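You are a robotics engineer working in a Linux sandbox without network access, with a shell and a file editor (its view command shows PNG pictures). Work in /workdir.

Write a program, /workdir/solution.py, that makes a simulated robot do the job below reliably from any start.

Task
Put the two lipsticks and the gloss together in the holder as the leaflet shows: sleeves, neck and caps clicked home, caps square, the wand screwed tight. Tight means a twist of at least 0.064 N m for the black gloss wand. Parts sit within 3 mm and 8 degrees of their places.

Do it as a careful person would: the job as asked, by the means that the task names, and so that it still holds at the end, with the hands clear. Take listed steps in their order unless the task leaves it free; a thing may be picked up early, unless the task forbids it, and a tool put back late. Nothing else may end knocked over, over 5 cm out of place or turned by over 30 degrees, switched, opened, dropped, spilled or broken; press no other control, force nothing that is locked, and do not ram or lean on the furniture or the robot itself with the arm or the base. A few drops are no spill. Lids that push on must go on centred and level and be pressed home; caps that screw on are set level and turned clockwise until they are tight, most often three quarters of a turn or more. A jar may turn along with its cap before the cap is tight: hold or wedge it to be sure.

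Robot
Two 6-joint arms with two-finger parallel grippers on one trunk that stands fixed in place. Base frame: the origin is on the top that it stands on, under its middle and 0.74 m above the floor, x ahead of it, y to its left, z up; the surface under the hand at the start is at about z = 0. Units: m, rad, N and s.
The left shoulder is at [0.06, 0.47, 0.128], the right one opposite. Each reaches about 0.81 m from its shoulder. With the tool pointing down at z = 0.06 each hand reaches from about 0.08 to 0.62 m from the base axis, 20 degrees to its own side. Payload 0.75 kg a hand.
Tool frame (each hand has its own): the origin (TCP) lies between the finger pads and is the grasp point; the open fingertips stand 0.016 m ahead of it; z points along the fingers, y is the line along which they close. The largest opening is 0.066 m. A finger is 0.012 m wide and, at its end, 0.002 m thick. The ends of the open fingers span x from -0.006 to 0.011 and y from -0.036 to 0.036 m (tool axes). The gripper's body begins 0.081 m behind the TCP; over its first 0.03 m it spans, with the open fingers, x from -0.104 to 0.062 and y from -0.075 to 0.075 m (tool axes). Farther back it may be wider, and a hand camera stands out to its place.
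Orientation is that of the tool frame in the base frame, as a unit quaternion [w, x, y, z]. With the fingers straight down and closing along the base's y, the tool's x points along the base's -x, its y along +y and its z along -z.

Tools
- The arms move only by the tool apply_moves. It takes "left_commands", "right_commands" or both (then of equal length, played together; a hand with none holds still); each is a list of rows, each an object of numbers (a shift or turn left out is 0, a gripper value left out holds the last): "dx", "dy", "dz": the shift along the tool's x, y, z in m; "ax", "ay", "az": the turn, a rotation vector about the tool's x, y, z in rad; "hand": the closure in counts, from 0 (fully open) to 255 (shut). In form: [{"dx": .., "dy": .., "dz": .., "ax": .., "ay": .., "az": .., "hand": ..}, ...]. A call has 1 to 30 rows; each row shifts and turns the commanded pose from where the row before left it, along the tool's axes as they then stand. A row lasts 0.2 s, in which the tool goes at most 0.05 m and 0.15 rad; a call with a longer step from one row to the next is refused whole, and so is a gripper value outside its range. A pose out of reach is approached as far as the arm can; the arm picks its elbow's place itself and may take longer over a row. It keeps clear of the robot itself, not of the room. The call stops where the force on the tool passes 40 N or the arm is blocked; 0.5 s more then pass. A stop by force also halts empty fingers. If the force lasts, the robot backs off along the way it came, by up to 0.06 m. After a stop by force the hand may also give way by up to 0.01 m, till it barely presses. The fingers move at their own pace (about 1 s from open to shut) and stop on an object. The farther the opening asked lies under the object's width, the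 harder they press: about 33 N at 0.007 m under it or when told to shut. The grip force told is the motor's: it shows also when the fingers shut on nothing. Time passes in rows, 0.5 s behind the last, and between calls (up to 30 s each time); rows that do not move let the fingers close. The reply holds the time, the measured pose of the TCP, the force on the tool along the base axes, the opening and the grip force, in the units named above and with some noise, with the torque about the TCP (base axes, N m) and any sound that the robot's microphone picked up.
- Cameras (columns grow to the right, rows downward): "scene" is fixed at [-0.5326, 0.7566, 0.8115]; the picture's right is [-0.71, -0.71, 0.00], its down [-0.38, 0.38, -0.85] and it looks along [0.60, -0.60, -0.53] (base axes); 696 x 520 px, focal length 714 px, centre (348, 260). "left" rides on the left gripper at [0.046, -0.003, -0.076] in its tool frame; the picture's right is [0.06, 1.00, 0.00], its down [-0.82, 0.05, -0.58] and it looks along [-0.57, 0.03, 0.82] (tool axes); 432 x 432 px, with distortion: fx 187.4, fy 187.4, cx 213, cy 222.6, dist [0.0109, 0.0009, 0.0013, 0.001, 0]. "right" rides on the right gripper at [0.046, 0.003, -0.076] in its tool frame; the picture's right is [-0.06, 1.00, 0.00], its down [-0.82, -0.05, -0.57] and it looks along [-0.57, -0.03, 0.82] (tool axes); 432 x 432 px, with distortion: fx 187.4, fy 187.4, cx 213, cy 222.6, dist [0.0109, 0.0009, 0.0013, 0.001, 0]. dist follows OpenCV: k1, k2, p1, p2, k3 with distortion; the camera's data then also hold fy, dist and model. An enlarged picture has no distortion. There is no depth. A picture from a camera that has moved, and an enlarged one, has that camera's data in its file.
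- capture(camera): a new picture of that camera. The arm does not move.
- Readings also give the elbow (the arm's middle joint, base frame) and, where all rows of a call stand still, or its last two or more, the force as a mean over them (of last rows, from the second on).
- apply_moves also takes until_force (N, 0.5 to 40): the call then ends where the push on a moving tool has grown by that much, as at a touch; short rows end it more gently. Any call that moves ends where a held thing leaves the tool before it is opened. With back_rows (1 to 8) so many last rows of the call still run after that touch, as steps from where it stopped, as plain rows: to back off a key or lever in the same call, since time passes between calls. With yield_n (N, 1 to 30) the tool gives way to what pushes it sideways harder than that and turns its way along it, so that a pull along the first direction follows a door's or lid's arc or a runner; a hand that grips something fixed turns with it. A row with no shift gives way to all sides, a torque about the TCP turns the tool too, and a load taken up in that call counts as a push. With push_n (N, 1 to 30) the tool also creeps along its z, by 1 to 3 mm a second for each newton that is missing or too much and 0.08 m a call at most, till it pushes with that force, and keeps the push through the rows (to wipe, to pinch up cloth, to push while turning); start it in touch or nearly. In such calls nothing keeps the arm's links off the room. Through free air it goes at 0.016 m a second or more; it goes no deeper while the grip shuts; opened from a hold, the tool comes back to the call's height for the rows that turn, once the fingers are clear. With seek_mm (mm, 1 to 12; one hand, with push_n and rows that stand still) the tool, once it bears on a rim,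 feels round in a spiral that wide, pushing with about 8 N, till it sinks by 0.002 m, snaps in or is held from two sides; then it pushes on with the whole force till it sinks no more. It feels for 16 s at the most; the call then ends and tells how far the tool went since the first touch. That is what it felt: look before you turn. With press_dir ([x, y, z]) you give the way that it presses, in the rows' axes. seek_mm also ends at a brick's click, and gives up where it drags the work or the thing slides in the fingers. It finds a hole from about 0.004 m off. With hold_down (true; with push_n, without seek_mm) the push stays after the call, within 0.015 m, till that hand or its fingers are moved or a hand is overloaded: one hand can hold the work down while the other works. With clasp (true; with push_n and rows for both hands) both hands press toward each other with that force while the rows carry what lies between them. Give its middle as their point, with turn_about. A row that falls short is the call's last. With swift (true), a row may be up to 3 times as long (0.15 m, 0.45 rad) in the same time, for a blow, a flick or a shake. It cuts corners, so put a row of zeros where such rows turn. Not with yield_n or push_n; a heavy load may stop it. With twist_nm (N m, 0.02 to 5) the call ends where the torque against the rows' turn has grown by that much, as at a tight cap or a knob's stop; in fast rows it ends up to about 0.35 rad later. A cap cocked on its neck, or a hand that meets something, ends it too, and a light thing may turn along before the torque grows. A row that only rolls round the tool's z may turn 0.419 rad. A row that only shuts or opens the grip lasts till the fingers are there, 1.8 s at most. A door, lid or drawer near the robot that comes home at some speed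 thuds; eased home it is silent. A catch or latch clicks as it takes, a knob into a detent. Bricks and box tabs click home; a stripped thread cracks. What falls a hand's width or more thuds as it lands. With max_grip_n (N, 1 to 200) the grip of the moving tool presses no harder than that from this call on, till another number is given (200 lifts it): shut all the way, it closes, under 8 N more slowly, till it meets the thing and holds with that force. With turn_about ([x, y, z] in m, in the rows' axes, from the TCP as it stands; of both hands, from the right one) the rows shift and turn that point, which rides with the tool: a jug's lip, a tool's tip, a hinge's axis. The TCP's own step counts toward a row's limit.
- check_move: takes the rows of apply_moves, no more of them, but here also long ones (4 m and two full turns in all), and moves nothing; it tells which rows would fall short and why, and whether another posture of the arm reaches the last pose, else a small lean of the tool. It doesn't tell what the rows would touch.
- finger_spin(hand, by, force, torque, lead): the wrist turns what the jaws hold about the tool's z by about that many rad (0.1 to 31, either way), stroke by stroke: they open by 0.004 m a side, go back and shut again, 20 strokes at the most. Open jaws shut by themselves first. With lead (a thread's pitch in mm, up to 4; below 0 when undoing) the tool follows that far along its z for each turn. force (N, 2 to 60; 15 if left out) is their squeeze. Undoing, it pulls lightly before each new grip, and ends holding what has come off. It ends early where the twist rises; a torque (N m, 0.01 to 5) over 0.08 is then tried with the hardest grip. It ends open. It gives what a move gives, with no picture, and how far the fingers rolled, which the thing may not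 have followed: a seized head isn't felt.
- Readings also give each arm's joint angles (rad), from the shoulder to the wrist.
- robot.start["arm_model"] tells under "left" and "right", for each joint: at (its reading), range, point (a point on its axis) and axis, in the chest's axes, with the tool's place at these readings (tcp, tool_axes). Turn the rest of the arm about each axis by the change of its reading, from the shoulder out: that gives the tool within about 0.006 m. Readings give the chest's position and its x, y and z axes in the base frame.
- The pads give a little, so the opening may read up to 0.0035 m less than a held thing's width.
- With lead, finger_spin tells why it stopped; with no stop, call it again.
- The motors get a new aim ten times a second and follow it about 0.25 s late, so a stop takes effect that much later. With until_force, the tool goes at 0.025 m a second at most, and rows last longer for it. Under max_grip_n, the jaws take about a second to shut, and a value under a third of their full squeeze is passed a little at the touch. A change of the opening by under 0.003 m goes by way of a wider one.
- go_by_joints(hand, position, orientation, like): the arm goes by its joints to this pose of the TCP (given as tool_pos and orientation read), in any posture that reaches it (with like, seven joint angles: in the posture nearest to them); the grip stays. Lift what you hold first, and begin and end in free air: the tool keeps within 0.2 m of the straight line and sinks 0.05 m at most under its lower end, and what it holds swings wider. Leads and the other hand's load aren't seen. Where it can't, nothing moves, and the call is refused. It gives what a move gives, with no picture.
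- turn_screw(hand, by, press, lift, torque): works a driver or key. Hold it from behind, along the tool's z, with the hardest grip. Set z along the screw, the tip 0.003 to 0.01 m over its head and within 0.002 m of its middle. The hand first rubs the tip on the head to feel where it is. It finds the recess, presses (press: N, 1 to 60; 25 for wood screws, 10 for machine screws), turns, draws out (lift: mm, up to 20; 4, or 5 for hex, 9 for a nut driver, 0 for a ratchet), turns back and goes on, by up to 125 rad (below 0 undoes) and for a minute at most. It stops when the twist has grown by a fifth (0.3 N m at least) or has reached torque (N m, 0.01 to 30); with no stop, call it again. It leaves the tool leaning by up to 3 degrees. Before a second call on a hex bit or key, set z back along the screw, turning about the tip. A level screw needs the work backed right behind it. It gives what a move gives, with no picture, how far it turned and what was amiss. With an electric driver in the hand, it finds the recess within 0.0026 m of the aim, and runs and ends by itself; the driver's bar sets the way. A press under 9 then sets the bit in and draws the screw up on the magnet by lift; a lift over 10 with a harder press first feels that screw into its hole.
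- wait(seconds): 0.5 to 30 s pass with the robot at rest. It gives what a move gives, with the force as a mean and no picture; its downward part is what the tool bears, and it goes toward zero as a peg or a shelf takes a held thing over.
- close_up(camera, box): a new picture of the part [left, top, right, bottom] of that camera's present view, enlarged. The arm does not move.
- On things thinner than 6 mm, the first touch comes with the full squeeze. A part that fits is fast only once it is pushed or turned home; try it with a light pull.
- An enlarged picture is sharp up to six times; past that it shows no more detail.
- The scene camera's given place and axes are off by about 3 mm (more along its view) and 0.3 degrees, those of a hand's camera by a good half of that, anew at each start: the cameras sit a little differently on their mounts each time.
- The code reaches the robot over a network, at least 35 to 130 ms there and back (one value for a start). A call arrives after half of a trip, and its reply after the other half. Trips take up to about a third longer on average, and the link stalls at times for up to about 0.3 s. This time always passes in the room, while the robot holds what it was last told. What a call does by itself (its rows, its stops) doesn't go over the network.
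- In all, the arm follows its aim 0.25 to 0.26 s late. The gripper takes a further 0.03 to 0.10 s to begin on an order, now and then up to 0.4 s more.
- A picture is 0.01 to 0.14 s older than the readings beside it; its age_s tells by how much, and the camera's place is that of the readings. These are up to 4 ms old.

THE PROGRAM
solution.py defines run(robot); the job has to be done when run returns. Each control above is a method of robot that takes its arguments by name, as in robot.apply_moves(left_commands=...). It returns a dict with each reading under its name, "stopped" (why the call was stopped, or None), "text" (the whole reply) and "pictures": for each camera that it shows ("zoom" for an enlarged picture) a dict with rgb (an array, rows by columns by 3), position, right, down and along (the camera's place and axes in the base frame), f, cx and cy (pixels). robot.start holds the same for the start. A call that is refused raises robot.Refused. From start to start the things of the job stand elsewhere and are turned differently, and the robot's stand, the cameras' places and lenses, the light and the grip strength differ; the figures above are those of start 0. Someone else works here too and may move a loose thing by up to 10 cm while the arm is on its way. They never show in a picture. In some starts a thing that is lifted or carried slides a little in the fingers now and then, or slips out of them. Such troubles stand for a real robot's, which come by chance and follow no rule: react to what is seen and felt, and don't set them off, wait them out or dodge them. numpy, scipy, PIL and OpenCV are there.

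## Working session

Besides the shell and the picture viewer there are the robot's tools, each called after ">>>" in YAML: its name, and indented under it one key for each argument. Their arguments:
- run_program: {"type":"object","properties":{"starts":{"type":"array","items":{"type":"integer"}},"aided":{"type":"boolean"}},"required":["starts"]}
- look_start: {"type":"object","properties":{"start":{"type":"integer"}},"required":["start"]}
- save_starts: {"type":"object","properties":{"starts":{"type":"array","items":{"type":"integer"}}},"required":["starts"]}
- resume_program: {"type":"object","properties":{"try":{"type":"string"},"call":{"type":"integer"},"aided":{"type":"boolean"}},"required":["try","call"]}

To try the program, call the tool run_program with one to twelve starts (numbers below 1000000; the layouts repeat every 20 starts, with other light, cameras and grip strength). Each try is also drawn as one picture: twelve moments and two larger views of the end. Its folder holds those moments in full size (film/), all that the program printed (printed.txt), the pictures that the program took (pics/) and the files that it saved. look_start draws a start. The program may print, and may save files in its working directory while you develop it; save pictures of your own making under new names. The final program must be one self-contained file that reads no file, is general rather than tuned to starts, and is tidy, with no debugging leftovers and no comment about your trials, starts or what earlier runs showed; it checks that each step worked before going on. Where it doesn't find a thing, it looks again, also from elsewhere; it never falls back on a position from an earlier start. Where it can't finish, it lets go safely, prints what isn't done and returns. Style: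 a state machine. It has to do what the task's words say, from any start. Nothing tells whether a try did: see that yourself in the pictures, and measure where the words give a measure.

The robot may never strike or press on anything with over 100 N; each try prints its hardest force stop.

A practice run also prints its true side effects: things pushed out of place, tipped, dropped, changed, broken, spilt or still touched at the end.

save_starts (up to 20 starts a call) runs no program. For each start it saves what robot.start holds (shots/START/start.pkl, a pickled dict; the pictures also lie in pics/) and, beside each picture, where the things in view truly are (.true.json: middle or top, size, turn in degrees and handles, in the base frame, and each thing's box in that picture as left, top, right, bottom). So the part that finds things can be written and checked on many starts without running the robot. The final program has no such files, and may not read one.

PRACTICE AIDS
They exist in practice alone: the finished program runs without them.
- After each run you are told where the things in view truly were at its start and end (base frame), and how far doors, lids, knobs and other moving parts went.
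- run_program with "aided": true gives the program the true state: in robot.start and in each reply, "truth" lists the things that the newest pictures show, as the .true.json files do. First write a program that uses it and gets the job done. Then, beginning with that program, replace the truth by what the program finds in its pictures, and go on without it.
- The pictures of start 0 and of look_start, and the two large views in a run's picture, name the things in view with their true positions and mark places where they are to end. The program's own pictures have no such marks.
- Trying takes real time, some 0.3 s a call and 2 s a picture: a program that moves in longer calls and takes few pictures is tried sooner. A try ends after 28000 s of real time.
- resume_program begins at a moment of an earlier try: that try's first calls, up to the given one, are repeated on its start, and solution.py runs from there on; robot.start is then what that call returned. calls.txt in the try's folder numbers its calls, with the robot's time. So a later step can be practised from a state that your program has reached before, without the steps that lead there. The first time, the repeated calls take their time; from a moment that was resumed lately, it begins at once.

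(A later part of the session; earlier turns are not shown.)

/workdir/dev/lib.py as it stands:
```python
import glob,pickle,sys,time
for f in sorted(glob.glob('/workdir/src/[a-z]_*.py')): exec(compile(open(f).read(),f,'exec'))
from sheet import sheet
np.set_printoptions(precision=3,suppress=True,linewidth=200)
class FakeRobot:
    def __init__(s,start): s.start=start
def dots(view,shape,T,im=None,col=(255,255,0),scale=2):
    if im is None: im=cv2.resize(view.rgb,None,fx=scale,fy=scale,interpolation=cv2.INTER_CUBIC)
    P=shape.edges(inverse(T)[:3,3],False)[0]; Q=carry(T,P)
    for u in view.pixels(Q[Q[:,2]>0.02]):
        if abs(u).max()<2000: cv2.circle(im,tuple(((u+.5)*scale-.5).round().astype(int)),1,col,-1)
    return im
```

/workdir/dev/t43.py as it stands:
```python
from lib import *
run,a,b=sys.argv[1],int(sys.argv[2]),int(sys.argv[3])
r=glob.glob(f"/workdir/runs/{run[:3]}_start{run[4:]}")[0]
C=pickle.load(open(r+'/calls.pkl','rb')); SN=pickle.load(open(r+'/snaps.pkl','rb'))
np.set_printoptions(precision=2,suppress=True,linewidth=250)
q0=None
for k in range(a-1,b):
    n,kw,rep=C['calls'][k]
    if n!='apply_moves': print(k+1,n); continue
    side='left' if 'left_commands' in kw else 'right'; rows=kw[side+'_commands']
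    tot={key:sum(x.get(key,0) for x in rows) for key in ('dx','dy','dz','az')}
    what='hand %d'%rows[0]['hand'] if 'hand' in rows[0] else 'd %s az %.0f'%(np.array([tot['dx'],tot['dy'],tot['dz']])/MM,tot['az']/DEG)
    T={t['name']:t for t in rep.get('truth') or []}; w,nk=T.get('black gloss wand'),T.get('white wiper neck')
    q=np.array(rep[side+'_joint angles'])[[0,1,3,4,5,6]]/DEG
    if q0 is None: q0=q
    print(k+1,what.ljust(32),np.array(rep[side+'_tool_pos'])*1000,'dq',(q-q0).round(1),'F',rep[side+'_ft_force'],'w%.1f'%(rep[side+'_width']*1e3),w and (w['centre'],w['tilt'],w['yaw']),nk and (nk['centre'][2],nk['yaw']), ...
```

```bash
cd /workdir; grep -E "  V|repress|Trace|Error|stopped: " runs/047*/trace.txt | cut -c1-200
```

```text
  V 15 0 off [ 0.6 -0.5  0.7] -> [ 0.9 -0.3  1.1] w17.8 wand [289. -67.  84.] t 0 turned 68.0 neck z 89.0 turned 68.0 
     repress 6 ['pop'] [-2.  -1.9 -3.5]
  V 15 0 off [-0.  -0.6 -0.2] -> [ 0.7 -0.7  2.1] w18.2 wand [291. -67.  84.] t 0 turned 68.0 neck z 89.0 turned 69.0 
     repress 6 ['pop'] [-2.3 -1.4 -2.2]
  V 15 0 off [2.  0.1 0.1] -> [ 2.4 -0.1  0.5] w17.6 wand [291. -66.  83.] t 1 turned 68.0 neck z 88.0 turned 68.0 
     repress 6 ['pop'] [ 0.2 -0.2 -0.6]
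  V 15 0 off [ 0.6  1.4 -0.9] -> [ 1.7  1.2 -0.4] w17.7 wand [290. -66.  83.] t 1 turned 68.0 neck z 88.0 turned 69.0 
     repress 6 ['pop'] [-0.6  0.3 -1.8]
  V 15 0 off [-2.7 -0.2 -0.3] -> [-1.4 -0.4  0.1] w17.7 wand [288. -68.  83.] t 2 turned 68.0 neck z 88.0 turned 68.0 
     repress 6 ['pop'] [-2.6 -0.9 -1.2]
  V 15 0 off [ 1.2 -2.8 -0.1] -> [ 1.6 -2.9  0.3] w17.8 wand [292. -68.  83.] t 1 turned 68.0 neck z 88.0 turned 68.0 
     repress 6 ['pop'] [-1.7 -3.  -1.6]
  V 15 0 off [ 2.4  2.7 -0.3] -> [3.7 2.8 0.8] w17.8 wand [290. -64.  83.] t 2 turned 68.0 neck z 88.0 turned 68.0 
     repress 6 ['pop'] [ 1.8  1.2 -2.1]
  V 15 0 off [-1.6  2.3 -0.9] -> [-0.4  1.8 -0.3] w17.8 wand [287. -66.  83.] t 1 turned 68.0 neck z 88.0 turned 69.0 
     repress 6 ['pop'] [-2.   0.2 -3. ]
  V 15 0 off [ 2.4 -2.3  3.1] -> [ 2.5 -2.1  3.1] w17.9 wand [294. -67.  83.] t 2 turned 68.0 neck z 88.0 turned 57.0 
     repress 6 ['pop'] [-1.3 -2.5  1.2]
   #151 apply_moves stopped: None heard: snap
   #213 apply_moves stopped: None heard: pop
  V 15 6 off [1.  1.7 0.3] -> [1.2 1.  0.3] w17.9 wand [289. -66.  82.] t 0 turned 69.0 neck z 87.0 turned 19.0 POP
     repress 6 ['pop'] [-1.2 -0.3 -2.1]
  V 15 6 off [ 2.1  0.8 -0.7] -> [ 1.5  0.1 -1.4] w17.7 wand [290. -66.  82.] t 1 turned 68.0 neck z 87.0 turned 56.0 
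     repress 6 ['pop'] [-1.3 -1.6 -4.7]
  V 15 6 off [-0.   1.3  0. ] -> [1.  0.7 0.3] w17.7 wand [289. -66.  82.] t 0 turned 69.0 neck z 87.0 turned 59.0 
     repress 6 ['pop'] [-3.7  0.  -3.7]
  V 15 6 off [-2.1 -0.1  0.6] -> [-1.5 -0.3  0.6] w18.0 wand [288. -67.  82.] t 1 turned 69.0 neck z 87.0 turned 51.0 
     repress 6 ['pop'] [-4.5 -1.  -1. ]
  V 15 6 off [ 0.4 -2.2 -0.7] -> [ 0.1 -2.2 -0.1] w17.7 wand [291. -68.  82.] t 0 turned 68.0 neck z 87.0 turned 69.0 
     repress 6 ['pop'] [-3.6 -2.8 -3.1]
  V 15 6 off [1.6 2.  1.8] -> [2.6 1.1 2. ] w17.8 wand [289. -66.  82.] t 1 turned 68.0 neck z 87.0 turned 49.0 
     repress 6 ['pop'] [-1.9 -0.4 -3.4]
  V 15 6 off [-2.5  2.6  2.1] -> [-0.3  2.4  2. ] w17.9 wand [286. -66.  82.] t 1 turned 68.0 neck z 87.0 turned 22.0 
     repress 6 ['pop'] [-5.  -0.3 -3.9]
  V 15 6 off [ 2.6 -1.8 -0.4] -> [ 1.9 -2.   0.2] w17.8 wand [292. -67.  82.] t 2 turned 68.0 neck z 87.0 turned 68.0 
     repress 6 ['pop'] [-1.5 -2.4 -3.1]
     repress 6 ['pop'] [-3.1 -0.4 -0.2]
     repress 6 ['pop'] [-3.  -0.5 -4. ]
     repress 6 ['pop'] [-2.6 -0.2 -0.8]
     repress 6 ['pop'] [-2.7  0.1 -2.7]
     repress 6 ['pop'] [-3.1 -0.4 -2.7]
     repress 6 ['pop'] [-3.7  0.4 -0.4]
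     repress 6 ['pop'] [-2.5  0.   0.3]
     repress 6 ['pop'] [-2.1 -0.6 -2.8]
  V 5 0 off [-1.1 -1.3 -1.5] -> [-1.2 -1.3 -0.3] w17.8 wand [290. -68.  83.] t 0 turned 68.0 neck z 88.0 turned 68.0 
     repress 6 ['pop'] [-3.5 -2.1 -2.4]
  V 5 0 off [ 2.7  0.9 -0.2] -> [3.3 1.8 2.1] w17.9 wand [290. -64.  84.] t 2 turned 69.0 neck z 89.0 turned 68.0 
     repress 6 ['pop'] [ 0.5  0.2 -1.7]
  V 5 0 off [-0.   1.2  0.2] -> [0.8 1.4 1.3] w18.8 wand [289. -66.  82.] t 1 turned 67.0 neck z 88.0 turned 67.0 
     repress 6 ['pop'] [-0.5  0.2 -1.6]
  V 5 0 off [-2.2 -0.8  0.6] -> [-1.3 -0.8  1.1] w18.1 wand [289. -68.  82.] t 1 turned 69.0 neck z 87.0 turned 68.0 
     repress 6 ['pop'] [-3.3 -1.1  0.1]
  V 5 0 off [ 0.3 -1.8 -0.5] -> [-0.  -1.4  1. ] w18.1 wand [291. -67.  83.] t 0 turned 68.0 neck z 88.0 turned 68.0 
     repress 6 ['pop'] [-2.7 -1.6 -1.5]
  V 5 0 off [1.9 2.4 0.2] -> [2.2 2.  0.7] w18.6 wand [290. -66.  83.] t 0 turned 67.0 neck z 88.0 turned 67.0 
     repress 6 ['pop'] [-0.1  1.2 -1.3]
  V 5 0 off [-2.2  1.6  0. ] -> [-1.4  1.2 -0.4] w18.5 wand [287. -66.  82.] t 1 turned 68.0 neck z 88.0 turned 68.0 
     repress 6 ['pop'] [-3.7 -0.  -2.6]
  V 5 0 off [ 2.5 -2.3  0.5] -> [ 2.2 -2.3  1. ] w17.9 wand [293. -67.  82.] t 2 turned 69.0 neck z 88.0 turned 69.0 
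     repress 6 ['pop'] [-2.  -2.1 -1.2]
     repress 6 ['pop'] [-3.3 -0.2 -2.8]
     repress 6 ['pop'] [-2.4 -0.5 -1.5]
     repress 6 ['pop'] [-3.4  0.1 -1.1]
     repress 6 ['pop'] [-2.6 -0.9 -2.4]
     repress 6 ['pop'] [-3.7 -1.1 -3.3]
     repress 6 ['pop'] [-3.6 -0.8 -2. ]
     repress 6 ['pop'] [-3.8 -0.4 -2.6]
     repress 6 ['pop'] [-3.  -0.5 -1. ]
  V 5 6 off [ 0.2 -0.3 -0.6] -> [-0.5 -0.4 -0.4] w17.8 wand [289. -67.  83.] t 0 turned 68.0 neck z 88.0 turned 68.0 
     repress 6 ['pop'] [-3.2 -1.9 -4.6]
  V 5 6 off [ 1.7 -0.1 -0.4] -> [ 0.8 -0.3 -1.1] w18.0 wand [290. -67.  81.] t 0 turned 68.0 neck z 87.0 turned 51.0 
     repress 6 ['pop'] [-2.6 -1.7 -3.9]
  V 5 6 off [0.9 2.2 2. ] -> [1.  2.1 1.9] w18.6 wand [288. -66.  81.] t 0 turned 68.0 neck z 87.0 turned 67.0 
     repress 6 ['pop'] [-2.1  0.2 -1. ]
  V 5 6 off [-2.2 -0.5 -0.5] -> [-2.2 -0.7  0.1] w18.4 wand [288. -67.  82.] t 1 turned 68.0 neck z 87.0 turned 68.0 
     repress 6 ['pop'] [-3.8 -0.4 -1.5]
  V 5 6 off [ 0.7 -1.6  0.4] -> [-0.  -1.7  0.8] w18.0 wand [291. -67.  81.] t 1 turned 68.0 neck z 87.0 turned 68.0 
     repress 6 ['pop'] [-3.4 -1.1 -2. ]
  V 5 6 off [2.5 2.8 0.8] -> [2.1 2.5 0.7] w18.4 wand [288. -65.  83.] t 1 turned 69.0 neck z 89.0 turned 68.0 
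     repress 6 ['pop'] [-0.5 -0.2 -3.2]
  V 5 6 off [-1.9  1.3  0.5] -> [-1.1  0.9  0.7] w18.0 wand [287. -67.  81.] t 1 turned 68.0 neck z 87.0 turned 52.0 
     repress 6 ['pop'] [-5.3 -0.5 -3.6]
  V 5 6 off [ 2.6 -2.2 -0.3] -> [ 1.3 -1.7 -0.3] w18.0 wand [292. -67.  81.] t 2 turned 68.0 neck z 87.0 turned 49.0 
     repress 6 ['pop'] [-3.5 -1.8 -3.4]
     repress 6 ['pop'] [-3.3  0.  -1.8]
     repress 6 ['pop'] [-3.8 -0.5 -0.4]
     repress 6 ['pop'] [-3.9  0.1 -2.7]
```

```bash
cd /workdir/dev; python3 t43.py 047/457 124 156 | cut -c1-220; python3 t43.py 047/457 206 222 | cut -c1-220
```

```text
124 d [ 1.42 -0.03  4.76] az -0      [294.  -67.1 126.4] dq [0. 0. 0. 0. 0. 0.] F [4.0, 4.6, 8.7] w17.8 ([0.286, -0.067, 0.082], 0, -124.0) (0.087, 85.0) 
125 d [ 1.4  -0.05  4.75] az -0      [294.2 -67.3 126.2] dq [0.  0.  0.1 0.  0.  0.1] F [3.5, 3.5, 10.6] w17.4 ([0.287, -0.067, 0.082], 1, -124.0) (0.087, 85.0) 
126 d [ 1.38 -0.08  4.74] az -0      [293.8 -67.7 125.4] dq [ 0.   0.   0.3  0.  -0.1  0.1] F [7.8, 8.4, 19.1] w17.4 ([0.287, -0.067, 0.082], 2, -124.0) (0.087, 85.0) 
127 d [ 1.37 -0.08  4.74] az -0      [292.7 -68.1 123.8] dq [ 0.  -0.2  0.8  0.3 -0.6  0.2] F [6.3, 8.7, 21.2] w17.5 ([0.287, -0.067, 0.082], 3, -123.0) (0.087, 85.0) 
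128 d [ -5.55  -2.19 -22.88] az 1    [292.5 -68.1 123.8] dq [ 0.  -0.2  0.9  0.4 -0.6  0.2] F [4.7, 7.6, 5.6] w17.4 ([0.287, -0.067, 0.082], 3, -123.0) (0.087, 85.0) 
129 hand 89                          [293.2 -68.6 123.8] dq [ 0.  -0.3  0.9  0.2 -0.6  0.2] F [3.9, 6.5, 1.2] w42.9 ([0.29, -0.067, 0.082], 0, -124.0) (0.087, 85.0) 
130 d [0. 0. 0.] az -69              [292.8 -68.1 123.6] dq [  0.   -0.3   0.9   0.3  -0.8 -67.9] F [0.2, 0.4, -2.1] w42.9 ([0.29, -0.067, 0.082], 0, -124.0) (0.087, 85.0) 
131 d [  2.72  -6.47 -14.28] az -0   [296.8 -70.5 128.7] dq [ -0.5  -0.4   0.2   0.    0.2 -69.5] F [3.8, 6.4, -3.7] w42.9 ([0.29, -0.067, 0.082], 0, -124.0) (0.087, 85.0) 
132 d [-0.51  2.34 10.48] az -0      [297.1 -70.6 130. ] dq [ -0.5  -0.5   0.2  -0.1   0.2 -69.5] F [2.0, 3.0, 1.0] w42.9 ([0.29, -0.067, 0.082], 0, -124.0) (0.087, 85.0) 
133 hand 255                         [296.7 -71.1 129.6] dq [ -0.5  -0.6   0.3  -0.1   0.2 -69.5] F [1.6, 2.2, 0.6] w17.9 ([0.291, -0.067, 0.082], 1, -124.0) (0.087, 85.0) 
134 d [-0.32 -1.01 -3.57] az 0       [296.9 -71.4 129.4] dq [ -0.5  -0.6   0.3  -0.1   0.2 -69.5] F [0.6, 1.5, -1.5] w17.9 ([0.291, -0.067, 0.082], 1, -124.0) (0.087, 85.0) 
135 d [0. 0. 0.] az 69               [297.2 -70.4 130. ] dq [-0.5 -0.6  0.3  0.   0.  -1.4] F [1.9, 4.2, 2.0] w17.9 ([0.294, -0.067, 0.083], 2, 168.0) (0.088, 28.0) 
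136 hand 255                         [297.2 -70.4 130.2] dq [-0.5 -0.6  0.3  0.   0.  -1. ] F [-0.5, 1.5, -0.9] w17.9 ([0.294, -0.067, 0.083], 2, 168.0) (0.088, 28.0) 
137 d [1.46 0.09 4.74] az -0         [296.3 -70.2 129.8] dq [-0.5 -0.6  0.4  0.2  0.  -1. ] F [4.2, 8.4, 3.4] w17.9 ([0.293, -0.067, 0.083], 2, 168.0) (0.087, 27.0) 
138 d [1.44 0.06 4.73] az -0         [295.8 -70.5 128.9] dq [-0.5 -0.7  0.7  0.3 -0.3 -0.9] F [2.6, 5.4, 7.4] w18.1 ([0.292, -0.068, 0.082], 2, 167.0) (0.087, 27.0) 
139 d [1.42 0.02 4.73] az -0         [295.6 -70.5 129. ] dq [-0.5 -0.7  0.7  0.4 -0.2 -0.6] F [1.7, 2.8, 7.8] w18.0 ([0.291, -0.068, 0.082], 2, 167.0) (0.087, 27.0) 
140 d [1.43 0.04 4.72] az -0         [295.3 -70.4 128.8] dq [-0.5 -0.7  0.7  0.4 -0.3 -0.6] F [4.7, 6.7, 14.1] w18.0 ([0.291, -0.068, 0.082], 2, 167.0) (0.087, 27.0) 
141 d [1.42 0.02 4.71] az -0         [294.2 -70.8 128.7] dq [-0.5 -0.8  0.8  0.7 -0.2 -0.6] F [-1.6, -4.0, 10.6] w18.0 ([0.29, -0.068, 0.082], 1, 167.0) (0.087, 27.0) 
142 d [ 1.4  -0.    4.71] az -0      [293.4 -70.8 127.9] dq [-0.5 -0.8  1.   0.9 -0.2 -0.6] F [5.4, 8.6, 20.7] w18.1 ([0.29, -0.068, 0.081], 1, 166.0) (0.087, 26.0) 
143 d [ -3.46   0.28 -24.11] az 0    [293.5 -70.9 128. ] dq [-0.5 -0.8  1.   0.8 -0.3 -0.6] F [3.8, 6.9, 4.9] w18.0 ([0.29, -0.068, 0.082], 1, 166.0) (0.087, 26.0) 
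144 hand 89                          [293.2 -70.9 127.4] dq [-0.5 -0.8  1.2  0.9 -0.4 -0.6] F [4.5, 8.4, 1.9] w43.0 ([0.29, -0.067, 0.082], 0, 166.0) (0.087, 26.0) 
145 d [0. 0. 0.] az -69              [293.4 -71.2 127.5] dq [ -0.5  -0.8   1.2   0.8  -0.4 -68.6] F [-0.4, -3.1, -1.8] w43.0 ([0.29, -0.067, 0.082], 0, 166.0) (0.087, 26.0) 
146 d [-4.23 -0.44  8.39] az -1      [293.9 -69.1 126.3] dq [  0.   -0.4   0.7  -0.3  -0.4 -69. ] F [-6.0, -11.1, -1.3] w43.0 ([0.29, -0.067, 0.082], 0, 166.0) (0.087, 26.0) 
147 d [ 0.11 -2.1  -0.26] az 0       [295.8 -67.2 126.8] dq [ -0.2   0.    0.    0.1  -0.2 -69.3] F [-7.0, -11.9, -1.7] w43.0 ([0.29, -0.067, 0.082], 0, 166.0) (0.087, 26.0) 
148 d [  3.2    2.72 -15.1 ] az -0   [295.3 -67.2 126.7] dq [ -0.1   0.    0.    0.   -0.2 -69.3] F [5.7, 9.9, -1.3] w43.0 ([0.29, -0.067, 0.082], 0, 166.0) (0.087, 26.0) 
149 d [-1.89 -1.34  8.1 ] az -0      [294.8 -67.4 126.6] dq [ -0.1  -0.1   0.1   0.   -0.2 -69.3] F [0.3, -0.5, -0.5] w43.0 ([0.29, -0.067, 0.082], 0, 166.0) (0.087, 26.0) 
150 hand 255                         [294.9 -67.1 127. ] dq [ -0.1  -0.1   0.    0.   -0.2 -69.3] F [0.5, -0.1, -0.6] w17.9 ([0.29, -0.067, 0.082], 0, 166.0) (0.087, 26.0) 
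151 d [0. 0. 0.] az -69              [295.1 -66.7 127.1] dq [  -0.1   -0.1    0.1    0.    -0.3 -137.3] F [4.4, 10.2, 5.2] w17.9 ([0.292, -0.066, 0.082], 0, -126.0) (0.087, 76.0) snap
152 d [-0.45 -0.28 -0.25] az 1       [295.2 -66.6 127.2] dq [  -0.1   -0.1    0.1    0.    -0.4 -137.3] F [3.6, 7.1, 5.1] w17.9 ([0.292, -0.066, 0.082], 0, -126.0) (0.087, 76.0) 
153 hand 89                          [295.3 -66.4 127.1] dq [  -0.1   -0.1    0.1    0.    -0.5 -137.3] F [4.1, 7.4, 2.4] w42.3 ([0.29, -0.068, 0.082], 0, -123.0) (0.087, 76.0) 
154 d [0. 0. 0.] az 69               [295.4 -66.7 127.2] dq [ -0.1  -0.1   0.1  -0.1  -0.4 -69. ] F [5.1, 8.4, 2.0] w42.3 ([0.29, -0.068, 0.082], 0, -123.0) (0.087, 76.0) 
155 d [ 3.93  0.92 -5.26] az -1      [295.4 -68.4 126.1] dq [ -0.1  -0.2   0.4  -0.3  -0.3 -68.8] F [7.0, 12.4, 0.0] w42.3 ([0.29, -0.068, 0.082], 0, -123.0) (0.087, 76.0) 
156 d [-2.37 -1.11  6.18] az 0       [295.  -69.3 125.3] dq [ -0.1  -0.2   0.5  -0.3  -0.3 -68.8] F [3.0, 5.1, 0.4] w42.3 ([0.29, -0.068, 0.082], 0, -123.0) (0.087, 76.0) 
206 d [0. 0. 0.] az 69               [294.2 -69.3 127.1] dq [0. 0. 0. 0. 0. 0.] F [-2.9, -6.8, -3.2] w42.8 ([0.29, -0.067, 0.082], 0, -1.0) (0.087, 76.0) 
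207 d [-2.3  -0.86  2.55] az -1      [294.4 -69.2 127.4] dq [ 0.   0.  -0.1  0.   0.   0. ] F [-3.9, -8.2, -2.6] w42.8 ([0.29, -0.067, 0.082], 0, -1.0) (0.087, 76.0) 
208 d [0.14 0.66 1.  ] az -0         [294.3 -69.  127.6] dq [ 0.1  0.  -0.1 -0.2  0.   0. ] F [-4.0, -6.9, -1.2] w42.8 ([0.29, -0.067, 0.082], 0, -1.0) (0.087, 76.0) 
209 d [-1.46 -1.47  4.32] az 0       [295.4 -66.9 127.4] dq [ 0.   0.3 -0.6  0.  -0.1  0. ] F [-7.2, -10.1, -1.5] w42.8 ([0.29, -0.067, 0.082], 0, -1.0) (0.087, 76.0) 
210 d [ 1.82  0.97 -7.46] az 0       [295.7 -66.5 127.1] dq [ 0.   0.3 -0.6  0.  -0.3 -0.1] F [4.3, 7.9, 2.3] w42.8 ([0.29, -0.067, 0.082], 0, -1.0) (0.087, 76.0) 
211 hand 255                         [295.7 -66.8 127. ] dq [ 0.   0.3 -0.5  0.  -0.2 -0.1] F [3.7, 8.7, 3.1] w17.9 ([0.291, -0.067, 0.082], 0, 0.0) (0.087, 76.0) 
212 d [0.39 1.03 3.59] az -0         [295.3 -66.6 127. ] dq [ 0.   0.3 -0.5  0.1 -0.2 -0.1] F [3.7, 7.3, 4.3] w17.9 ([0.29, -0.067, 0.082], 0, 0.0) (0.087, 76.0) 
213 d [0. 0. 0.] az 69               [295.9 -67.3 127.1] dq [-0.1  0.3 -0.5  0.  -0.2 68.2] F [0.4, -1.6, -0.6] w17.9 ([0.289, -0.066, 0.082], 0, -69.0) (0.087, 57.0) pop
214 hand 255                         [295.8 -67.3 127.1] dq [-0.1  0.3 -0.5  0.1 -0.1 68.6] F [-1.4, -3.2, 0.1] w17.9 ([0.288, -0.066, 0.082], 0, -69.0) (0.087, 57.0) 
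215 d [ 1.43 -0.01  4.77] az -0      [295.6 -67.4 127.1] dq [-0.1  0.3 -0.5  0.1 -0.1 68.6] F [3.9, 5.0, 7.0] w17.9 ([0.288, -0.066, 0.082], 0, -69.0) (0.087, 57.0) 
216 d [ 1.43 -0.02  4.76] az -0      [295.5 -67.7 126.6] dq [-0.1  0.2 -0.2  0.  -0.4 68.6] F [8.3, 10.2, 14.2] w17.9 ([0.289, -0.067, 0.082], 0, -69.0) (0.087, 57.0) 
217 d [ 1.43 -0.05  4.76] az -0      [295.4 -67.9 126.4] dq [-0.2  0.1 -0.1  0.4 -0.5 68.6] F [3.9, 3.0, 12.9] w17.9 ([0.288, -0.067, 0.082], 0, -69.0) (0.087, 57.0) 
218 d [ 1.37 -0.13  4.75] az -0      [294.7 -68.1 125.9] dq [-0.3  0.1  0.   0.7 -0.5 68.6] F [6.4, 8.5, 21.6] w18.0 ([0.288, -0.067, 0.081], 1, -69.0) (0.087, 57.0) 
219 d [ 1.33 -0.17  4.75] az -0      [294.2 -68.2 125.6] dq [-0.3  0.1  0.1  0.8 -0.5 68.6] F [5.2, 4.7, 19.5] w18.0 ([0.288, -0.067, 0.081], 2, -69.0) (0.087, 57.0) 
220 d [ 1.31 -0.2   4.74] az -0      [293.4 -68.6 124.6] dq [-0.3  0.1  0.2  0.9 -0.5 68.6] F [4.4, 3.0, 21.4] w18.0 ([0.288, -0.067, 0.081], 2, -69.0) (0.087, 57.0) 
221 d [ -5.86  -0.9  -29.41] az 0    [293.7 -68.8 124.7] dq [-0.3  0.1  0.3  0.7 -0.5 68.7] F [4.2, 5.5, 5.1] w18.0 ([0.288, -0.067, 0.082], 2, -69.0) (0.087, 57.0) 
222 hand 89                          [293.9 -68.4 124.3] dq [-0.3  0.   0.5  0.8 -0.8 68.7] F [3.9, 8.1, 2.4] w43.0 ([0.289, -0.067, 0.082], 0, -70.0) (0.087, 56.0) 
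```

```bash
cd /workdir; ls; ls src dev; cat mk.sh; wc -l src/*
```

```text
__pycache__
data
dev
mk.sh
pics
runs
shots
solution.py
src
start0
truth_all.txt
dev:
an1.py
an2.py
an3.py
an4.py
an5.py
base0.py
base17.py
blob.py
calls.py
data.py
dumps.py
ed.py
env.sh
ex1.py
ex10.py
ex11.py
ex12.py
ex13.py
ex2.py
ex20.py
ex21.py
ex22.py
ex23.py
ex24.py
ex25.py
ex26.py
ex27.py
ex3.py
ex4.py
ex5.py
ex6.py
ex7.py
ex8.py
ex9.py
exp_screw.py
ins.py
j1.py
j2.py
j3.py
j4.py
j5.py
j6.py
lib.py
mkthaw.py
mkways.py
notes.py
plot.py
rect.py
replay.py
sheet.py
src_v1
src_v2
src_v3
src_v4
strokes.py
t1.py
t10.py
t11.py
t12.py
t13.py
t14.py
t15.py
t16.py
t17.py
t18.py
t19.py
t2.py
t20.py
t21.py
t22.py
t23.py
t24.py
t25.py
t26.py
t27.py
t28.py
t29.py
t3.py
t30.py
t31.py
t32.py
t33.py
t34.py
t35.py
t36.py
t4.py
t40.py
t41.py
t42.py
t43.py
t5.py
t6.py
t7.py
t8.py
t9.py
thaw.py
trace.py
tri.sh
vis0.py
xbase.py

src:
a_geometry.py
b_shapes.py
b_solids.py
c_vision.py
d_calibration.py
e_arm.py
f_scene.py
g_finding.py
h_planning.py
z_job.py
#!/bin/bash
# mk.sh [dev files]: builds solution.py
cd /workdir
cat src/[a-z]_*.py "$@" > solution.py
python3 -m py_compile solution.py && wc -l solution.py
   170 src/a_geometry.py
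    93 src/b_shapes.py
   137 src/b_solids.py
   239 src/c_vision.py
    98 src/d_calibration.py
   187 src/e_arm.py
   173 src/f_scene.py
   291 src/g_finding.py
   297 src/h_planning.py
   436 src/z_job.py
  2121 total
```

```bash
cd /workdir; cat src/z_job.py
```

```text
# ---------------------------------------------------------------------------- the job

SURVEY = (  # the camera's x and y from the board's middle, and its heading, for the left hand
    (-0.14, 0.17, 0), (0.0, 0.17, 0), (-0.05, 0.18, -90), (-0.05, 0.37, -90), (-0.30, 0.19, 0))
WIDER_SURVEY = ((-0.12, 0.35, 0), (0.05, 0.35, 0), (-0.05, 0.25, 90), (-0.17, 0.22, -130))
SURVEY_HEIGHT = 0.3
SURVEY_BOXES = ((0, 0, 228, 228), (204, 0, 432, 228))
LOOKOUT = np.array([0.13, 0.44, 0.19])  # where the left hand waits and watches, from the board's middle
PATIENCE, MOST_STOPS = 14, 4  # for one part: how often a state may come up, and how often a move may be stopped
PLAY = 2.5 * MM  # how far above its seat a part may seem to be
SNUG = 4.5 * MM  # within this of its seat, what holds a part up is its catch
BEARING = 5.5 * MM  # a hand that stays so far behind its aim bears on something
STEP, OVERRUN = 4.5 * MM, 3 * MM  # a step of a careful move, and how far beyond its end it aims
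STROKE, THREAD_STROKES = 1.2, 12  # a stroke of the wrist in rad, and how many run the wand down its thread
THREAD_TRAVEL = 4 * MM
SLEEVE_RIM = 30 * MM  # how far above its seat a cap meets the sleeve
GUIDING_SQUEEZE, SCREWING_SQUEEZE = 3, 15  # N
TIGHT = 0.066  # N m


class Job:
    """The state machine. Each state is a method that returns the next one."""

    def __init__(self, robot):
        self.robot = robot
        self.calibration = Calibration()
        self.sounds = []  # the snaps and pops heard since work on this part began
        self.arms = [Arm(robot, name, self.calibration, self.sounds) for name in ("right", "left")]
        self.scene = Scene(self.calibration, leaflet_parts())
        self.todo = list(self.scene.parts)
        self.arm = self.arms[0]  # the arm at work
        self.move = Move()  # where its hand closes or opens next
        self.hold = None  # the part's pose in the tool frame while it is held
        self.origin = None  # where the held part was taken from
        self.misses = 0  # how often it has not gone in since
        self.strokes = 0  # how many the wand has had
        self.visits = Counter()

    @property
    def part(self):
        return self.todo[0]

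    @property
    def clicked(self):
        return self.sounds[-1:] == ["snap"]

    def run(self):
        state = self.orient
        while state:
            self.visits[state] += 1
            if self.visits[state] > (MOST_STOPS if state == self.recover else PATIENCE):
                state = self.finish
            try:
                state = state()
            except (Stopped, self.robot.Refused) as trouble:
                print(f"Interrupted: {trouble}")
                state = self.let_go if state == self.finish else self.recover
        print(f"Not done: {', '.join(part.name for part in self.todo)}." if self.todo else "The set is together.")

    # ------------------------------------------------------------------------ states

    def orient(self):
        """Finds the board in the first pictures."""
        views = [arm.lens for arm in self.arms]
        for arm in self.arms:
            arm.lens.hide_fingers(arm.mount, arm.opening, 3 * MM)
        self.calibration.place_board(find_board([*views, View(self.robot.start["pictures"]["scene"])]))
        for arm in self.arms:
            arm.place_view(arm.lens)
        self.scene.leaflet = self.calibration.board @ flat_pose(BOARD_SLAB[1][0] + 15 * MM, 0, 0)
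        self.use(self.arms[1])
        return self.survey

    def survey(self):
        """Photographs the table from above and finds all parts that are not yet home."""
        wide = self.part.pose is None and self.visits[self.survey] % 2 == 0
        whole, enlarged = [], []
        for arm in sorted(self.arms, key=lambda arm: arm is not self.arm):
            self.use(arm)
            for x, y, heading in SURVEY + WIDER_SURVEY * wide:
                R = tool_axes(arm.side * heading * DEG, 10 * DEG)
                eye = carry(self.calibration.board, (x, arm.side * y, SURVEY_HEIGHT))
                self.travel(pose(eye - R @ arm.mount[:3, 3], R), FULL_OPENING)
                whole.append(arm.photograph(self.bodies()))
                enlarged += [arm.photograph(self.bodies(), box) for box in SURVEY_BOXES]
        board = self.calibration.board
        for view in whole + enlarged:
            view.pose = board @ inverse(view.board) @ view.pose
        self.scene.find_leaflet(whole + enlarged)
        for part in self.todo:
            part.put(None)
        wand, stand = self.todo[-1], board @ WAND_STAND
        score, T = in_socket(wand, stand, facing(enlarged, stand[:3, 3] + wand.solid.length * UP))
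        if score > LEAST_LIKENESS[wand.colour]:
            wand.put(T, stand)
        lost = [part for part in self.todo if part.pose is None]
        low, high = ((-0.12, -0.52), (0.68, 0.52)) if wide else board[:2, 3] + ((-0.32, -0.42), (0.24, 0.42))
        search = Search(self.scene, enlarged, low, high, [part.colour for part in lost])
        search.map_clutter()
        search.locate(lost)
        return self.choose

    def choose(self):
        """Plans the next grasp, once it is known where the next part is and which way round."""
        if not self.todo:
            return self.finish
        if self.part.pose is None:
            return self.survey
        if self.part.rival is not None and self.visits[self.inspect] < 4:
            return self.inspect
        if self.part.solid is WAND and self.scene.in_seat(self.part, self.part.pose):
            return self.screw
        self.move = Planner(self.scene, self.arms, self.part).pick()
        return self.approach if self.move.arm else self.survey

    def inspect(self):
        """Looks at one end of the part from near."""
        part = self.part
        end = (part.pose, part.rival)[self.visits[self.inspect] % 2][:3, 2] * (1, 1, 0)
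        side = unit(end + 0.2 * unit((0, np.sign(part.middle[1]), 0) - part.middle * (1, 0, 0)))
        move = viewpoint(self.scene, self.arms, part, unit(side + 0.7 * UP))
        if move.arm:
            self.use(move.arm)
            self.travel(move.tool)
            before, view = part.pose, self.look(part.hull)
            if not refind(self.scene, part, [view]):
                return self.survey
            view.pose = shifted(view.pose, carry(before, part.solid.middle) - part.middle)
            place_part(self.scene, part, before, [view, *part.views])
        return self.choose

    def approach(self):
        """Brings the open hand over the part and aims it by a fresh look."""
        part, move = self.part, self.move
        self.use(move.arm)
        self.travel(move.hover, move.opening)
        before, view = part.pose, self.look(part.hull)
        if not refind(self.scene, part, [view]):
            move.arm.failures.append(move.arm.joints(move.tool))
            return self.survey
        if part.socket is None and reversed_in(self.scene, part, view):
            return self.choose
        move.tool = spun_like(part.solid, part.pose, before) @ inverse(before) @ move.tool
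        return self.grasp

    def grasp(self):
        """Closes on the part, checks the width between the pads and lifts."""
        arm, part = self.arm, self.part
        if not self.reach_down():
            return self.withdraw
        hold = squared(part.solid, inverse(arm.tool) @ part.pose)
        arm.set_opening(0)
        if not grips(arm, part.solid, hold):
            return self.withdraw
        socket, rise = part.socket, (self.scene.floor(part.hull) - part.hull[:, 2]).max() + HOVER
        self.hold, self.origin, self.misses = hold, part.pose, 0
        part.put(None)
        if socket is None:
            arm.move(backed_off(arm.tool, rise))
        elif distance(socket, self.scene.seat(part)) < PLAY:
            return self.insert
        else:
            self.draw_out(rise)
        return self.bring

    def bring(self):
        """Takes the part over its seat or over a free spot, and looks at how it lies in the hand."""
        arm, part = self.arm, self.part
        reluctance = 3 * DETOUR * (self.misses > 1 and part.solid is not WAND)
        move, seating = Planner(self.scene, self.arms, part).place(arm, self.hold, reluctance)
        if not move.arm:
            move = Move(0, arm, self.origin @ inverse(self.hold), self.move.opening, HOVER)
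        self.move, planned = move, self.hold
        self.travel(move.hover)
        points = np.vstack([carry(arm.tool @ planned, part.solid.hull), carry(move.tool @ planned, part.depth * UP)])
        views = [self.look(points), self.watch(points)]
        if arm.empty:
            return self.recover
        self.hold = seen_hold(part, planned, arm, views)
        if distance(self.hold, planned) > 6 * MM or angle_between(self.hold[:3, 2], planned[:3, 2]) > 6 * DEG:
            return self.bring
        move.tool = move.tool @ planned @ inverse(self.hold)
        return self.insert if seating else self.set_down

    def set_down(self):
        """Stands or lays the part on the free spot, to take it anew from there."""
        self.line_up(0)
        self.lower(-OVERRUN)
        self.part.put(self.scene.rested(self.part.solid, (self.move.tool @ self.hold)[None])[0])
        if self.misses:
            self.part.certainty = 0
        self.release()
        return self.choose

    def insert(self):
        """Lowers the part into its seat."""
        part = self.part
        seat = spun_like(part.solid, self.scene.seat(part), self.arm.tool @ self.hold)
        self.move.tool, self.move.rise = seat @ inverse(self.hold), part.depth + HOVER * 2 / 3
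        self.line_up(part.depth)
        if part.solid is WAND:
            return self.feed if self.lower(part.depth / 2) else self.lift_off
        if part.solid is CAP and self.lower(SLEEVE_RIM + STEP):
            self.line_up(SLEEVE_RIM)
        self.lower(-OVERRUN)
        if self.height > SNUG and not self.clicked:
            self.arm.feel_for_hole(-UP)
        if self.height > SNUG and not self.clicked:
            return self.lift_off
        return self.press if part.solid in CLICKING else self.check

    def feed(self):
        """Lets the wand the rest of the way down, in a grip so light that the neck guides it."""
        self.arm.set_opening(0, GUIDING_SQUEEZE)
        self.lower(MM)
        return self.check

    def press(self):
        """Presses the part home, harder and harder till it clicks or slips aside."""
        for _ in range(6):
            if self.clicked:
                break
            if np.linalg.norm(self.offset[:2]) > 3 * MM:
                return self.lift_off
            self.arm.press((self.arm.tool @ self.hold)[:3, 3], 4)
        return self.check

    def lift_off(self):
        """Lifts a part that has not gone in, to aim it anew."""
        self.misses += 1
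        self.arm.rest()
        self.draw_out(self.move.rise - self.height)
        return self.bring

    def check(self):
        """Lets go of the part and looks whether it stands in its seat."""
        part = self.part
        seat = spun_like(part.solid, self.scene.seat(part), self.arm.tool @ self.hold)
        part.put(seat, seat)
        self.release()
        seen = self.sees_seated()
        if self.clicked:
            part.put(seat, seat)
        elif not seen:
            return self.survey
        elif part.solid in CLICKING or part.pose[2, 3] > seat[2, 3] + PLAY:
            return self.choose
        return self.screw if part.solid is WAND else self.advance

    def screw(self):
        """Runs the wand down its thread, and goes on till it resists with the twist that counts as tight."""
        self.move = screwing_grasp(self.scene, self.arms, self.part)
        if not self.move.arm:
            return self.survey
        self.use(self.move.arm)
        self.travel(self.move.hover, self.move.opening)
        self.look(self.part.hull)
        if not self.reach_down():
            return self.withdraw
        for _ in range(max(THREAD_STROKES - self.strokes, 2)):
            self.stroke()
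        resists = not self.stroke(twist_nm=TIGHT)
        self.stroke()
        self.arm.move(self.move.hover)
        if self.sounds[-1:] == ["pop"]:
            print("The wiper neck has come loose.")
            return self.finish
        if not self.sees_seated():
            return self.survey
        sunk = (self.part.socket - self.part.pose)[2, 3] > THREAD_TRAVEL / 2
        return self.advance if resists and sunk else self.screw

    def advance(self):
        """Goes on to the next part."""
        self.todo.pop(0)
        for record in (self.visits, self.sounds, *(arm.failures for arm in self.arms)):
            record.clear()
        return self.choose

    def withdraw(self):
        """Backs off from a grasp that went wrong."""
        self.arm.failures.append(self.arm.joints(self.move.tool))
        self.arm.rest()
        self.arm.set_opening(self.move.opening)
        self.arm.move(self.move.hover)
        return self.survey if self.visits[self.withdraw] % 3 == 0 else self.choose

    def recover(self):
        """Gets clear after a stop, with the part if it is still in the hand."""
        arm = self.arm
        arm.read(self.robot.wait(seconds=1))
        arm.anchor()
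        if self.hold is not None and self.scene.in_seat(self.part, arm.tool @ self.hold):
            return self.check
        if self.move.arm is arm:
            arm.failures.append(arm.joints(self.move.tool))
        if self.hold is not None and not arm.empty:
            self.draw_out(self.part.depth + HOVER)
            return self.bring
        self.hold = None
        arm.set_opening(max(arm.opening, self.move.opening))
        arm.move(backed_off(arm.tool, 2 * HOVER))
        return self.survey

    def finish(self):
        """Puts back what the hand holds and takes the hands away."""
        if self.hold is not None:
            self.move = Move(0, self.arm, self.origin @ inverse(self.hold), self.move.opening, 4 * HOVER)
            self.travel(self.move.hover)
            self.line_up(0)
            self.lower(-OVERRUN)
            self.release()
        self.park()

    def let_go(self):
        """Opens the hand where it stands, since it can get no farther."""
        if self.hold is not None:
            self.arm.command([{"hand": 0}])

    # ------------------------------------------------------------------------ steps that the states share

    def bodies(self):
        held = [] if self.hold is None else [carry(self.arm.tool @ self.hold, self.part.solid.hull)]
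        return held + [part.hull for part in self.scene.others()]

    def look(self, points):
        """An enlarged view of some points from the hand at work, once a whole view has placed that hand."""
        self.arm.photograph(self.bodies())
        return self.arm.zoom_at(points, self.bodies(), 60)

    def watch(self, points):
        """An enlarged view of some points from the hand that waits, less what stands before them."""
        watcher, hand = self.arms[self.arm is self.arms[0]], hand_bodies(self.arm)
        view = watcher.zoom_at(points, self.bodies() + hand)
        eye = view.pose[:2, 3]
        reach = np.linalg.norm(points[:, :2] - eye, axis=1).min() - 10 * MM
        nearer = [part.hull for part in self.scene.others(self.part) if np.linalg.norm(part.middle[:2] - eye) < reach]
        view.hide(hand + nearer, 2)
        return view

    def sees_seated(self):
        """Measures the part's pose in its seat with both hands' cameras; false if it is not there."""
        return refind(self.scene, self.part, [self.look(self.part.hull), self.watch(self.part.hull)])

    def travel(self, goal, opening=None):
        """Takes the hand at work to a pose; it changes to a given opening only once it has risen clear."""
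        arm = self.arm
        load = () if self.hold is None else carry(self.hold, self.part.solid.hull)
        rise, onward = route(self.scene, arm, goal, opening or arm.opening, load)
        if opening and abs(opening - arm.opening) > MM:
            arm.follow(rise, learn=False)
            arm.set_opening(opening)
            rise = ()
        arm.follow([*rise, *onward])

    def park(self):
        """Takes the hand at work aside, to where its camera sees the holder."""
        place = carry(self.calibration.board, LOOKOUT * (1, self.arm.side, 1))
        x, y, _ = self.calibration.holder[:3, 3] - place
        self.travel(pose(place, tool_axes(np.arctan2(y, x), 10 * DEG)))
        self.arm.photograph(self.bodies())

    def use(self, arm):
        """Makes an arm the one at work, after the other has made way."""
        if arm is not self.arm:
            self.park()
            self.arm = arm

    def reach_down(self):
        """Goes from above to the planned pose with the fingers open; false if something is in the way."""
        arm, goal = self.arm, self.move.tool
        arm.settle(self.move.hover, 1.2 * MM, FINGER_TIP, height=0.5, tries=2)
        arm.move(goal, step=8 * MM)
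        if arm.miss(goal, PAD) < BEARING:
            arm.settle(goal, MM, PAD)
        return arm.miss(goal, PAD) < 3 * MM

    @property
    def offset(self):
        """Where the held part is, from its planned place."""
        return ((self.arm.tool - self.move.tool) @ self.hold)[:3, 3]

    @property
    def height(self):
        return self.offset[2]

    def line_up(self, depth):
        """Brings the held part exactly over its planned place, a little higher than it has to go down."""
        goal = shifted(self.move.tool, min(depth + 4 * MM, self.height + 7 * MM) * UP)
        self.arm.move(goal, step=8 * MM)
        self.arm.settle(goal, 0.7 * MM, self.hold[:3, 3], height=0.25, tries=5)

    def lower(self, height):
        """Lowers the held part in small steps to a height over its planned place; false if it clicks or bears before."""
        for level in np.arange(height, self.height - STEP / 2, STEP)[::-1]:
            self.arm.follow([self.arm.joints(shifted(self.move.tool, level * UP))], learn=False)
            if self.height - level > BEARING or self.clicked:
                return False
        return True

    def draw_out(self, rise):
        """Lifts the held part in small steps, feeling for the way out where it catches."""
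        arm, start = self.arm, self.arm.tool
        for level in np.arange(STEP, rise + STEP, STEP):
            if level > (arm.tool - start)[2, 3]:
                arm.follow([arm.joints(shifted(start, level * UP))], learn=False)
            if level > (arm.tool - start)[2, 3] + BEARING:
                arm.feel_for_hole(UP)

    def release(self):
        arm = self.arm
        arm.rest()
        arm.set_opening(self.move.opening)
        rise = carry(arm.tool @ self.hold, self.part.solid.hull)[:, 2].max() + HOVER - carry(arm.tool, FINGER_TIP)[2]
        self.hold = None
        arm.move(backed_off(arm.tool, rise))

    def stroke(self, **limit):
        """Turns the wand by one stroke of the wrist, which is well centred first; false if the limit ends it."""
        arm, goal = self.arm, self.move.tool
        arm.settle(goal, 1.2 * MM, PAD, height=0.4)
        arm.rest()
        arm.set_opening(0, SCREWING_SQUEEZE)
        if not grips(arm, WAND, inverse(goal) @ self.part.pose):
            raise Stopped("the wand is not between the pads")
        whole = arm.roll(STROKE, 6 if limit else 4, **limit)
        arm.set_opening(self.move.opening)
        arm.roll(arm.linkage.sense * (arm.joints(goal) - arm.q)[5], 4)
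        self.strokes += 1
        return whole


def run(robot):
    Job(robot).run()
```

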